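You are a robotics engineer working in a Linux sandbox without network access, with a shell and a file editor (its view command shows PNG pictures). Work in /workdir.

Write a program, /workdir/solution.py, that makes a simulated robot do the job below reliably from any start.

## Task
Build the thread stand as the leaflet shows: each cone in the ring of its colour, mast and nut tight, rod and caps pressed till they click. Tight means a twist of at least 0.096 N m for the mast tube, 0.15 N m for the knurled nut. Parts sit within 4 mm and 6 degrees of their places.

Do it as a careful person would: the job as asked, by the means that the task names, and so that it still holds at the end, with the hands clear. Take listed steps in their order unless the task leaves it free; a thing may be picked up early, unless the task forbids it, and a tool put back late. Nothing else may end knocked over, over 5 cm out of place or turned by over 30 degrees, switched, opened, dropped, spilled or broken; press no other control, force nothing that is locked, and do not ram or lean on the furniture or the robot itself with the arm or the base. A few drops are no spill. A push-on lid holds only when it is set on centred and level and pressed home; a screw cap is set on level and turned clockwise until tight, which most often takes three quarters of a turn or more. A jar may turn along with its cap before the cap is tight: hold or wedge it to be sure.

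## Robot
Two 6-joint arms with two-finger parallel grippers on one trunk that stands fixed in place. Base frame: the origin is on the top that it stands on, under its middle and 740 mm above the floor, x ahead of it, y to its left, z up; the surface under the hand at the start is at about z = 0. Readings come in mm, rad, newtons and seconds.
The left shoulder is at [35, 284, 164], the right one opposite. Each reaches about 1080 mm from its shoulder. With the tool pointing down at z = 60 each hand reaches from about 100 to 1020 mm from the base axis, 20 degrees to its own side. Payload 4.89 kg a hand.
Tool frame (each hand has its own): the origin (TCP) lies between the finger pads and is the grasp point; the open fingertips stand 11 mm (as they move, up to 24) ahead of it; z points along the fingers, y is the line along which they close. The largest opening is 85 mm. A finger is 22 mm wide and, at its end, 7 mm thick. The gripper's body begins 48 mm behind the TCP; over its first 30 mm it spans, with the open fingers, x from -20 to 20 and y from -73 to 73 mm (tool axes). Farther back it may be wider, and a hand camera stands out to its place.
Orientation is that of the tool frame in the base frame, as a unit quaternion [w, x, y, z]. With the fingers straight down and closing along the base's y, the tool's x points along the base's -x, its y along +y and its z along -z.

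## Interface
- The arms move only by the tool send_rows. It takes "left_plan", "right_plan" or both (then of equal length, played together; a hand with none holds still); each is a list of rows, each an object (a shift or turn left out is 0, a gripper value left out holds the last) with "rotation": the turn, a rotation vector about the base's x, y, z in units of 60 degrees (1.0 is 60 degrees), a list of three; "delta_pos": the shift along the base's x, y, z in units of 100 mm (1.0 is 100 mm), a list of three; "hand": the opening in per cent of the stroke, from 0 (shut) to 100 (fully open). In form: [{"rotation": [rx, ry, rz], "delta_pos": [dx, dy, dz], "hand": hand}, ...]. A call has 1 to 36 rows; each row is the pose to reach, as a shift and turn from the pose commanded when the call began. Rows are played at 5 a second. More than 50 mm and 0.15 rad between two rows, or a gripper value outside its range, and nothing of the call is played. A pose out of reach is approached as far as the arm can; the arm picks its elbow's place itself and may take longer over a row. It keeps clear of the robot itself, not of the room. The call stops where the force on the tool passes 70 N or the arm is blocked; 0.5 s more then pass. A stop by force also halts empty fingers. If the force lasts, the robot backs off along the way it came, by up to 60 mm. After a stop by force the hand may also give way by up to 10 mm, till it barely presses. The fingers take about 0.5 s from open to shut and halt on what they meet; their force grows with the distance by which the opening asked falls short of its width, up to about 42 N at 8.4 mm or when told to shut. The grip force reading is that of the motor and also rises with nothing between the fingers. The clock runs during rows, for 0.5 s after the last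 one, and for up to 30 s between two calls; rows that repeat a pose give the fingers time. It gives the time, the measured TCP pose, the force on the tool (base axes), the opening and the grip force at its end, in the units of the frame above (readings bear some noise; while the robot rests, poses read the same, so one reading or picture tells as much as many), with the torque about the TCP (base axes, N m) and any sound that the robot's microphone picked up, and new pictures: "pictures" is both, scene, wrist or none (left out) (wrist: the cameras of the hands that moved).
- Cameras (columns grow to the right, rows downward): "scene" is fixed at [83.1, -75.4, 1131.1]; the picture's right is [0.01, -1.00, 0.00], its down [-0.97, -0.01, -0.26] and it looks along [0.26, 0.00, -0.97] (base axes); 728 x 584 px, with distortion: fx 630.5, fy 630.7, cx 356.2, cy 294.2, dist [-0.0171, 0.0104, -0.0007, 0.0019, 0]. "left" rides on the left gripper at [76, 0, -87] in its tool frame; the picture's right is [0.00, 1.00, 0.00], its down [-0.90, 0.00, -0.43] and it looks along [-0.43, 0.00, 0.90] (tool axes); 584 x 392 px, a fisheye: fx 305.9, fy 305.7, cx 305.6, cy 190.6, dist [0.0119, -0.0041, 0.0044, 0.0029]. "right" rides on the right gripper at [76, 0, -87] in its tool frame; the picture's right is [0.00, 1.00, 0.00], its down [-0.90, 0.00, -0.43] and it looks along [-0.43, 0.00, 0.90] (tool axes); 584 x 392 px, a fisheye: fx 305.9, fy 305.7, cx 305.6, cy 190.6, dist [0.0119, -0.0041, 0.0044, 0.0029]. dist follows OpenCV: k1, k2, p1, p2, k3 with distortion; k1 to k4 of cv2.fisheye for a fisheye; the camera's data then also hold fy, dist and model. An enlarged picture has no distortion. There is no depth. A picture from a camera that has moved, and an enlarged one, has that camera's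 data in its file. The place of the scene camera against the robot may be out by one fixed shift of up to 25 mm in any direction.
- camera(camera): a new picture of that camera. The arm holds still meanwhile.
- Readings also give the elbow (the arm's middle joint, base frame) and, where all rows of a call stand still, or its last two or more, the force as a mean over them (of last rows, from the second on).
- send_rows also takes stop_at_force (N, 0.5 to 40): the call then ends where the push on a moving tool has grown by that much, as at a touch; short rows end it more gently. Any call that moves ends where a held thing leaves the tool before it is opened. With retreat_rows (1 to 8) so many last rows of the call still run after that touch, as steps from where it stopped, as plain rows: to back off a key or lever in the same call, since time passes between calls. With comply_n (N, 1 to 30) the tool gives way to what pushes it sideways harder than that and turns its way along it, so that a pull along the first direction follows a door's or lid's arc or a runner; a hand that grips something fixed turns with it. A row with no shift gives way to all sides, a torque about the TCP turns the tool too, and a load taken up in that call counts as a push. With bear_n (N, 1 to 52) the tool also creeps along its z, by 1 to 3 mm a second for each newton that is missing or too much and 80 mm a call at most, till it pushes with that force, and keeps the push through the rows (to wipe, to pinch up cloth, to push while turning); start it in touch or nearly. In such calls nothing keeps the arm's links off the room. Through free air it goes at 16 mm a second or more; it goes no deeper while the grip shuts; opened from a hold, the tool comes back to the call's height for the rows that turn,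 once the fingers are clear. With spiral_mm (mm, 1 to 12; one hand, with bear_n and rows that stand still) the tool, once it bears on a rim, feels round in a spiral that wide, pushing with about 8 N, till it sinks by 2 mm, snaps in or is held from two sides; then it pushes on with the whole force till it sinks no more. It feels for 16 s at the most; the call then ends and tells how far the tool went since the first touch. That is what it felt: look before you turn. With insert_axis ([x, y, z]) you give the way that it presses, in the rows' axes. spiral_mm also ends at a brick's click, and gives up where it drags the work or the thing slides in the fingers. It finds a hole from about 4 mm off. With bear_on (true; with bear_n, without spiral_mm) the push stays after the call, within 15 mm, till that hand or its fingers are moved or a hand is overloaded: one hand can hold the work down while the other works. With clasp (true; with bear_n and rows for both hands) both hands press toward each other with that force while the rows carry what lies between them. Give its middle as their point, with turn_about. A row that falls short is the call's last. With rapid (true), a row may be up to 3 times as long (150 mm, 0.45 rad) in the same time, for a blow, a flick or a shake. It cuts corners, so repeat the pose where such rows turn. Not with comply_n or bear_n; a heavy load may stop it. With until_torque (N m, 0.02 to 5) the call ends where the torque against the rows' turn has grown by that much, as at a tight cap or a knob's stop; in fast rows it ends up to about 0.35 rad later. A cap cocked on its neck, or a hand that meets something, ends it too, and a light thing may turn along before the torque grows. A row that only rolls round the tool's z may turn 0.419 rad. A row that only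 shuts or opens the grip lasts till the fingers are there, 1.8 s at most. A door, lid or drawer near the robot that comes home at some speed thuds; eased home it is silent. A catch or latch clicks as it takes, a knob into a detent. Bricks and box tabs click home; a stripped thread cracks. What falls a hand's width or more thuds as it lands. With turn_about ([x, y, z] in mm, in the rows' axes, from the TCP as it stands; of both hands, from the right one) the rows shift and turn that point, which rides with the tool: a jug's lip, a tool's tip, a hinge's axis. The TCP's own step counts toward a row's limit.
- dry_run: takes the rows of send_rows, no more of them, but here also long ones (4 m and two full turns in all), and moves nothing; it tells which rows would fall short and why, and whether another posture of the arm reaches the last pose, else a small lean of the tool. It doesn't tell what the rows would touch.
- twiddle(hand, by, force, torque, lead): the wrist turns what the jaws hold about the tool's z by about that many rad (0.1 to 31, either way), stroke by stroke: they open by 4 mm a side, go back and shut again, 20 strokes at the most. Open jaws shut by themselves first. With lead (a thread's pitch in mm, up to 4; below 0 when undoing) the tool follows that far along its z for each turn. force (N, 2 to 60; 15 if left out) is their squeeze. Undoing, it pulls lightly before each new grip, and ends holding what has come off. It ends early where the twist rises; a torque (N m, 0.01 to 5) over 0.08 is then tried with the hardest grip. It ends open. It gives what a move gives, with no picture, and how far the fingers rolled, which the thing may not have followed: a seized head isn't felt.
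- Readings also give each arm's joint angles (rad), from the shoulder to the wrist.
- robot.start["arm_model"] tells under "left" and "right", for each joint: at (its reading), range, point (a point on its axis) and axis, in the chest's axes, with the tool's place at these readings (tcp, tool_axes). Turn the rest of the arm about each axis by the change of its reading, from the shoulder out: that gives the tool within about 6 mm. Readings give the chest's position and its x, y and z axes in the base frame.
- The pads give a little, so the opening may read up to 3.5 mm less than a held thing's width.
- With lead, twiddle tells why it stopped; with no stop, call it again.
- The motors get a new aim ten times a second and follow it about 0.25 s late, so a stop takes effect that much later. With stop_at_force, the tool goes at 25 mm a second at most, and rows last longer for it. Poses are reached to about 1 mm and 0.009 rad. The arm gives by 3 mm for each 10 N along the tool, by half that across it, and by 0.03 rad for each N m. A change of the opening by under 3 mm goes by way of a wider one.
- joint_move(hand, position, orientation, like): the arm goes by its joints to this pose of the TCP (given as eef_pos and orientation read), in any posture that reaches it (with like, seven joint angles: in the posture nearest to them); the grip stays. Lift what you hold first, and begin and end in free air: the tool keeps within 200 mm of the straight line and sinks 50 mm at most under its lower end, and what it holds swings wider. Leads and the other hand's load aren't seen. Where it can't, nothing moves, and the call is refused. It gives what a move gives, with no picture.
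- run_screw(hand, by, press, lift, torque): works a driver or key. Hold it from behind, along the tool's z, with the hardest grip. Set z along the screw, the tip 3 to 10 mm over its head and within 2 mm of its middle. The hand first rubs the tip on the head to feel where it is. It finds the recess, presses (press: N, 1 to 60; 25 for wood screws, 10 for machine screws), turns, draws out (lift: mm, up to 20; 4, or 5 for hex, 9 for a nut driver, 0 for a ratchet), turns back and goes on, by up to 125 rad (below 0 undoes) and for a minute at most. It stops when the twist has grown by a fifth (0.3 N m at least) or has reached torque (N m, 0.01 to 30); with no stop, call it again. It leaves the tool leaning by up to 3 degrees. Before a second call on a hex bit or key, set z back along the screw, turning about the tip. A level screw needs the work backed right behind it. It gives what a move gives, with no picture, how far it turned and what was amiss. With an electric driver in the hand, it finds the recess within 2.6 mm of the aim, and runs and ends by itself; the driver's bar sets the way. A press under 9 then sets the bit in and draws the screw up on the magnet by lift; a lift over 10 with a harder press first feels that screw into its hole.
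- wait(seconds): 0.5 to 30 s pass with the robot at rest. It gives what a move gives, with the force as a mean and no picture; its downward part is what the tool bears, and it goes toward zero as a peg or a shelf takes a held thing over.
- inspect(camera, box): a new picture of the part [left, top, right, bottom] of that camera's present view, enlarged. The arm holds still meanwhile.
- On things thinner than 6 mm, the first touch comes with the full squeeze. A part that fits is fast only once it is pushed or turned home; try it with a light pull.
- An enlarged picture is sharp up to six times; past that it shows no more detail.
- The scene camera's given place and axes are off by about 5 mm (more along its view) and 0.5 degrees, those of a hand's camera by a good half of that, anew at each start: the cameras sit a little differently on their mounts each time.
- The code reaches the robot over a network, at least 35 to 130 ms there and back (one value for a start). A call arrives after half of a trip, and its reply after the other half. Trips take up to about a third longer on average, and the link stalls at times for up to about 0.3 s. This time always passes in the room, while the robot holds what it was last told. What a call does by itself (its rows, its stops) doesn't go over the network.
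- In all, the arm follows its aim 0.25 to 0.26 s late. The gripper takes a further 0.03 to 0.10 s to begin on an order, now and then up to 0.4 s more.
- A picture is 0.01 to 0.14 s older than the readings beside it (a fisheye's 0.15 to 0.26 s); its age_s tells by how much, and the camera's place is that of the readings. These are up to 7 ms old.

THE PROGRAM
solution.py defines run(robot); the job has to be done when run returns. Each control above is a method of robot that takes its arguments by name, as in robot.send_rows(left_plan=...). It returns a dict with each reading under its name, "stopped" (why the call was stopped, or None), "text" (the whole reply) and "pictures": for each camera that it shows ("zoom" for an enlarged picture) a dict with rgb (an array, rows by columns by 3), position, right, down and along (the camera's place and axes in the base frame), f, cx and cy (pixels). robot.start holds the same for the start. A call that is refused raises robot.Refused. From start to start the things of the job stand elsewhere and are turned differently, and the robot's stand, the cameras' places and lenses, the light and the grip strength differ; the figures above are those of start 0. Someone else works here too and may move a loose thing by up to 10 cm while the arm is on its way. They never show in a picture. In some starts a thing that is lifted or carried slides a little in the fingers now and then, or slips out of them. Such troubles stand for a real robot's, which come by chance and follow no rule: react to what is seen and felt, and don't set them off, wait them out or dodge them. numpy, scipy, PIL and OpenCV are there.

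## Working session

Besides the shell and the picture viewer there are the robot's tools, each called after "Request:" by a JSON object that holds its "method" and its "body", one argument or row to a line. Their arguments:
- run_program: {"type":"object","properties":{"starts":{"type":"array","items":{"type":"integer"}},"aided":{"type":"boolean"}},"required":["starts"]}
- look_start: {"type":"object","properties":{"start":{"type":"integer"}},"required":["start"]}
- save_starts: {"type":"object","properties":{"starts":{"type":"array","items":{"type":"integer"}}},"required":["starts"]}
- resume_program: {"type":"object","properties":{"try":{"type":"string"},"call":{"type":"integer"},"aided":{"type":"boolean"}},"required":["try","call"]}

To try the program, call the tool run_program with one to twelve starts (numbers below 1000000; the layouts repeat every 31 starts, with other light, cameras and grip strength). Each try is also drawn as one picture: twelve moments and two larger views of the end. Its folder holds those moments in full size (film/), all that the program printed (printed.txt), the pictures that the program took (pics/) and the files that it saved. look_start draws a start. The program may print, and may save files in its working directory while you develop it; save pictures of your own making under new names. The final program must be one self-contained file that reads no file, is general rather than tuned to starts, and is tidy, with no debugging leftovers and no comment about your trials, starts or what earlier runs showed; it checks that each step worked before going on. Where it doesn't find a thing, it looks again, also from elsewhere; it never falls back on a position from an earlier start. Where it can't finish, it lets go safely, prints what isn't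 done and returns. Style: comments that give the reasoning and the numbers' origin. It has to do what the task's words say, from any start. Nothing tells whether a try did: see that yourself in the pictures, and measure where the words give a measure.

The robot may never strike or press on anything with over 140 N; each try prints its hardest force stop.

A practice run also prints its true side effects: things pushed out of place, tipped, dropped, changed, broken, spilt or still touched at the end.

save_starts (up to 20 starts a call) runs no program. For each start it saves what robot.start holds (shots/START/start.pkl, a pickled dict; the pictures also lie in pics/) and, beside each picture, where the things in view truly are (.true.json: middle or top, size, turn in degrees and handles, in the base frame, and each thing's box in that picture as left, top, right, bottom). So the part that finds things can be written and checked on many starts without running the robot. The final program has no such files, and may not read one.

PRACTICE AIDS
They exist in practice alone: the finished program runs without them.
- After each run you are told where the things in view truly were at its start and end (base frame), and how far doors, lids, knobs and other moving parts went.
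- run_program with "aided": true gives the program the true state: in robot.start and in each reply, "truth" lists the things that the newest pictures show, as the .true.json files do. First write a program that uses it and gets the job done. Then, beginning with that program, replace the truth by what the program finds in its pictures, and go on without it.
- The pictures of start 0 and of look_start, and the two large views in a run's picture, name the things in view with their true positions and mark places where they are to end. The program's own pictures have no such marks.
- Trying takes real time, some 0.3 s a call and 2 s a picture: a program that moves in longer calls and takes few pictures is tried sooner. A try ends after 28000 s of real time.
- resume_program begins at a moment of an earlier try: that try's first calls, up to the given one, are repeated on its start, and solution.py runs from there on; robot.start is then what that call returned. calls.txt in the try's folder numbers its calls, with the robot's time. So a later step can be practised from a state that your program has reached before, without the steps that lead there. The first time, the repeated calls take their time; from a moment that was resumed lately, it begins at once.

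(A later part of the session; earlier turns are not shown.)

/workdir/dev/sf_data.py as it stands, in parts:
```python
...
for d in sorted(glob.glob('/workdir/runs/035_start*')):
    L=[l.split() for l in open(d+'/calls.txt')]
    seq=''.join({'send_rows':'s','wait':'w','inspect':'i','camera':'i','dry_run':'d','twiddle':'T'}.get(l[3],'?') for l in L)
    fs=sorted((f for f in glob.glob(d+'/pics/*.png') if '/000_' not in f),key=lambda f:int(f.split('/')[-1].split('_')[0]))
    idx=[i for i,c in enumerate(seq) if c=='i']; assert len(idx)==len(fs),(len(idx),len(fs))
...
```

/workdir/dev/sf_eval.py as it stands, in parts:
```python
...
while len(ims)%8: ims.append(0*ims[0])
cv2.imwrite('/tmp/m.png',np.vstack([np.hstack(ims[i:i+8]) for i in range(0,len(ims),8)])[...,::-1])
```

```bash
cd /workdir; ls runs/037_start226/film; python3 - <<'E'
import glob,cv2,numpy as np
ims=[]
for d in sorted(glob.glob('runs/037_start*')):
    f=max(glob.glob(d+'/pics/*.png'),key=lambda f:int(f.split('/')[-1].split('_')[0]))
    im=cv2.imread(f); k=400/max(im.shape[:2]); im=cv2.resize(im,None,fx=k,fy=k,interpolation=cv2.INTER_AREA)
    c=np.zeros((400,400,3),np.uint8); c[:im.shape[0],:im.shape[1]]=im[:400,:400]; cv2.putText(c,d[-3:],(3,20),0,.7,(0,0,255),2); ims.append(c)
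cv2.imwrite('/tmp/m.png',np.vstack([np.hstack(ims[i:i+4]) for i in range(0,12,4)]))
E
```

```text
00_0s.png
01_34s.png
02_81s.png
03_123s.png
04_203s.png
05_384s.png
06_590s.png
07_807s.png
08_1000s.png
09_1168s.png
10_1442s.png
11_1651s.png
```

View /tmp/m.png

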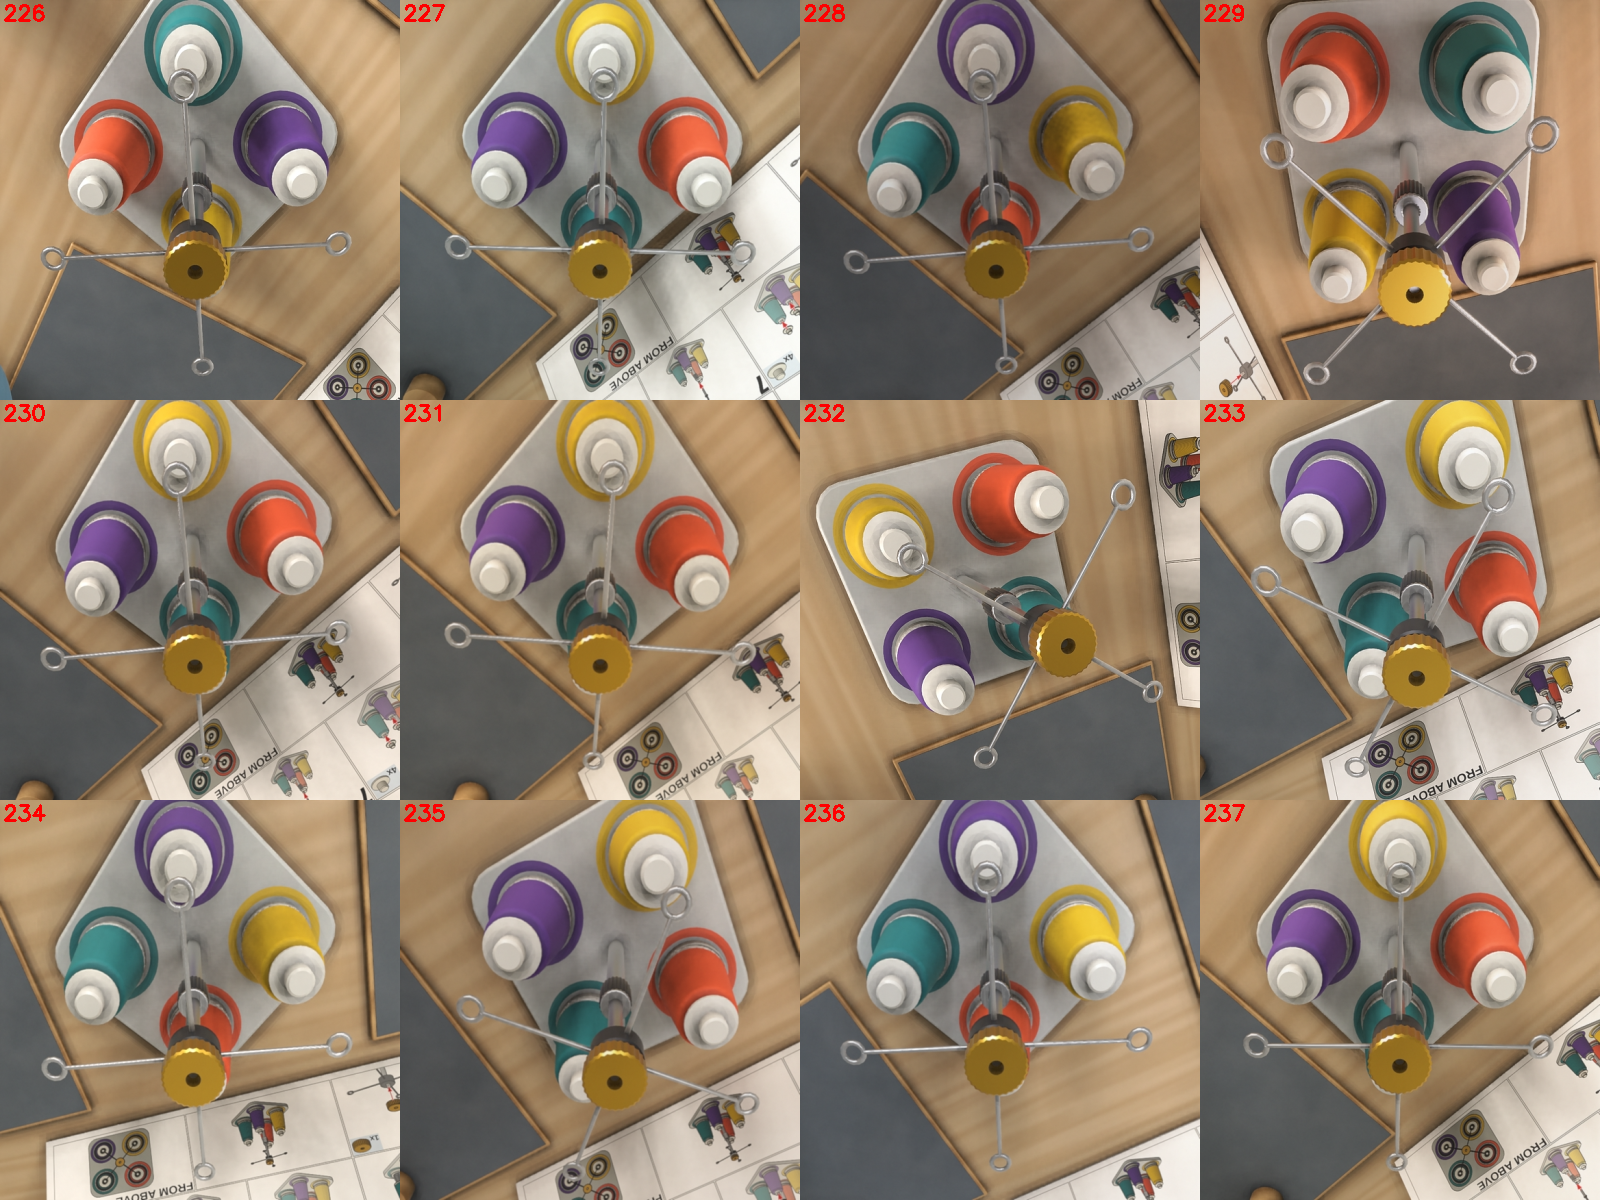

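View /workdir/runs/037_start227/film.png

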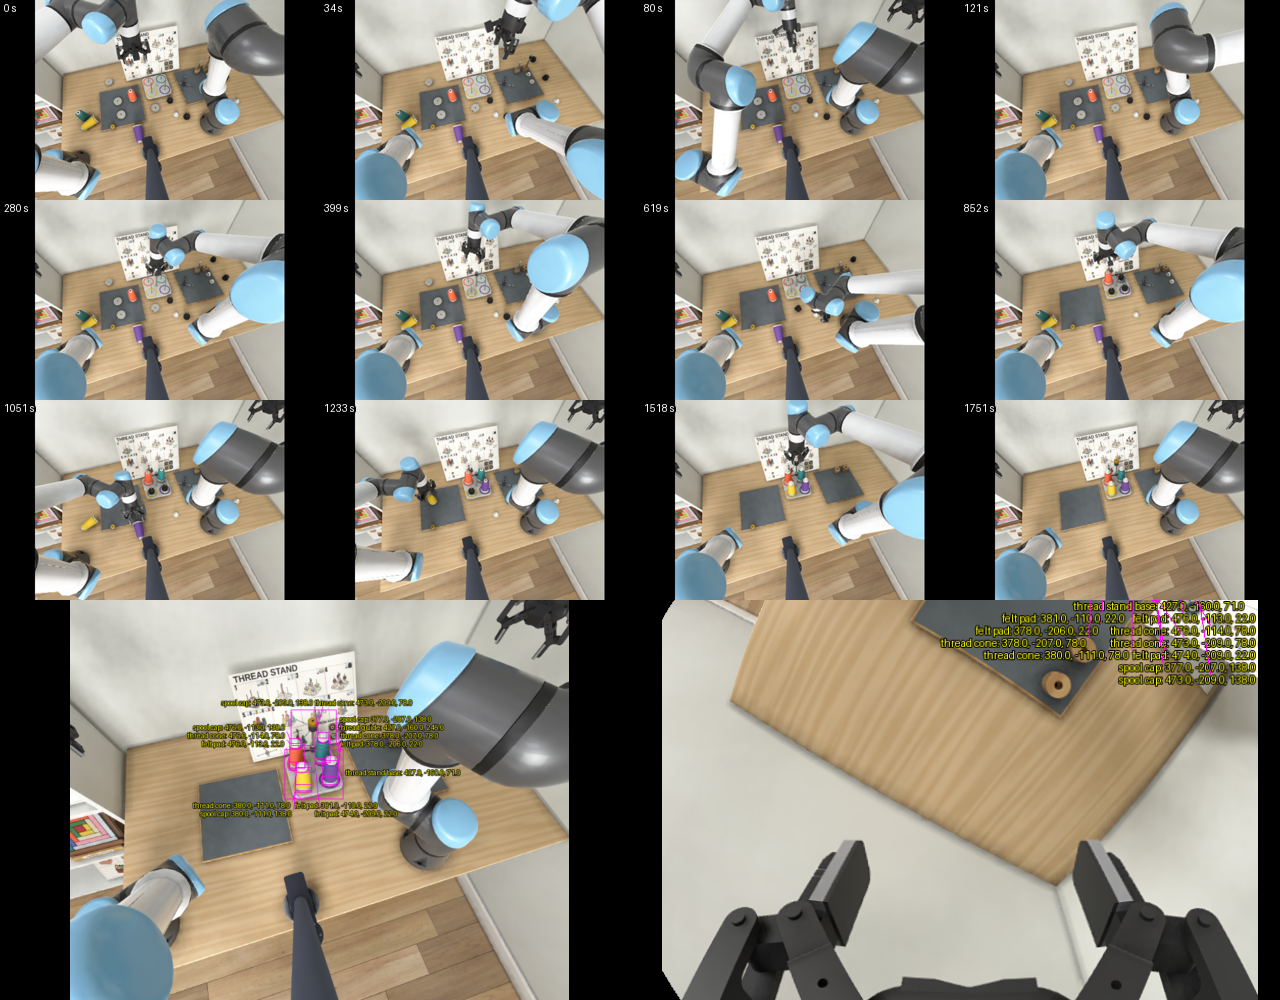

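```bash
cd /workdir; cmp solution.py runs/037_start237/solution.py && echo "same file as tried"; grep -n "^import\|^from" solution.py; grep -n -i -E "open\(|pickle|truth|imwrite|imread|debug|trial|TODO|\bstart [0-9]|\bruns?\b.*(show|earlier)|practice" solution.py | cut -c1-150; grep -n "print(" solution.py | cut -c1-140; cat runs/037_start*/printed.txt | grep setback | sort | uniq -c; python3 - <<'E'
import glob,cv2,numpy as np
d='runs/037_start226'
L=[l.split() for l in open(d+'/calls.txt')]
seq=''.join('i' if l[3] in('inspect','camera') else 's' for l in L)
fs=sorted((f for f in glob.glob(d+'/pics/*.png') if '/000_' not in f),key=lambda f:int(f.split('/')[-1].split('_')[0]))
j=seq[:seq.index('iiiii',700)].count('i'); ims=[]
for f in [fs[j-1],fs[j],fs[j+1],fs[j+5]]:
    im=cv2.imread(f); k=400/max(im.shape[:2]); im=cv2.resize(im,None,fx=k,fy=k,interpolation=cv2.INTER_AREA)
    c=np.zeros((400,400,3),np.uint8); c[:im.shape[0],:im.shape[1]]=im[:400,:400]; ims.append(c)
cv2.imwrite('/tmp/m.png',np.hstack(ims))
E
```

```text
same file as tried
11:import contextlib
12:import itertools
13:import re
14:from collections import namedtuple
16:import cv2
17:import numpy as np
18:from scipy import ndimage
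19:from scipy.spatial import ConvexHull
20:from scipy.spatial.transform import Rotation
2384:                print(f'setback: {trouble}')
2428:            print(f'{kind.name} is in place')
2446:                print(f'The {hand.name} hand could not withdraw: {trouble}.')
2453:        print('The thread stand is built.')
2455:        print(f'Stopped: {trouble}. Not in place:', ', '.join(kind.name for kind in builder.to_do) or 'guide')
      1 setback: the fingers shut to 10 mm, not on the cap
      1 setback: the fingers shut to 48 mm, not on the pad
      1 setback: the fingers shut to 49 mm, not on the pad
      2 setback: the guide is not to be made out in the fingers
      1 setback: the holder slipped out of the fingers
      2 setback: the pad is no longer where it was
      1 setback: the pad slipped out of the fingers
      1 setback: the purple cone slipped out of the fingers
      1 setback: the teal cone has moved between two pictures
      1 setback: the yellow cone slipped out of the fingers
```

View /tmp/m.png

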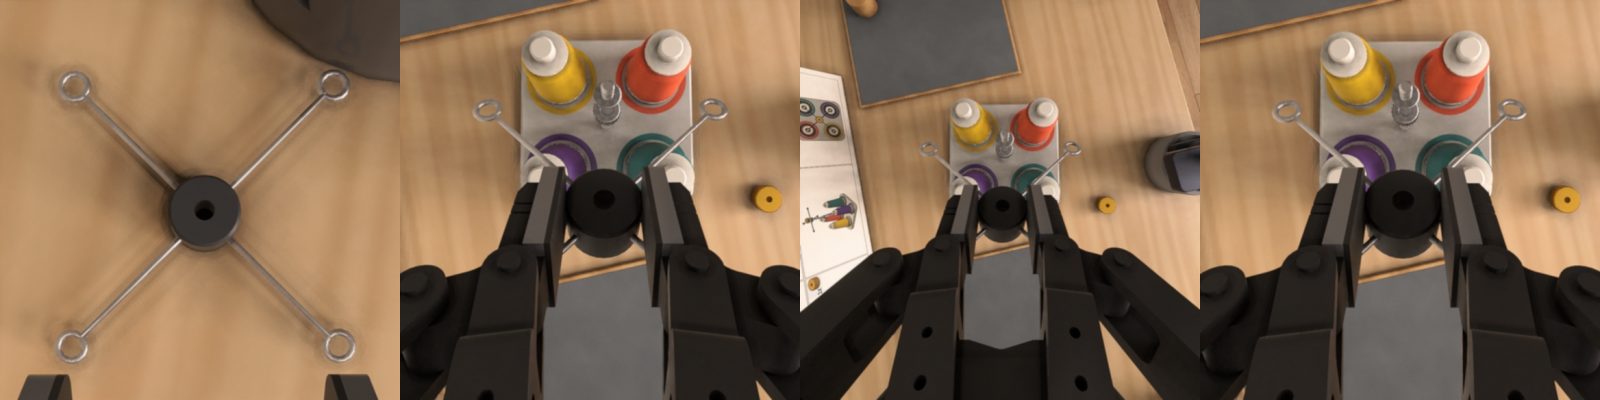

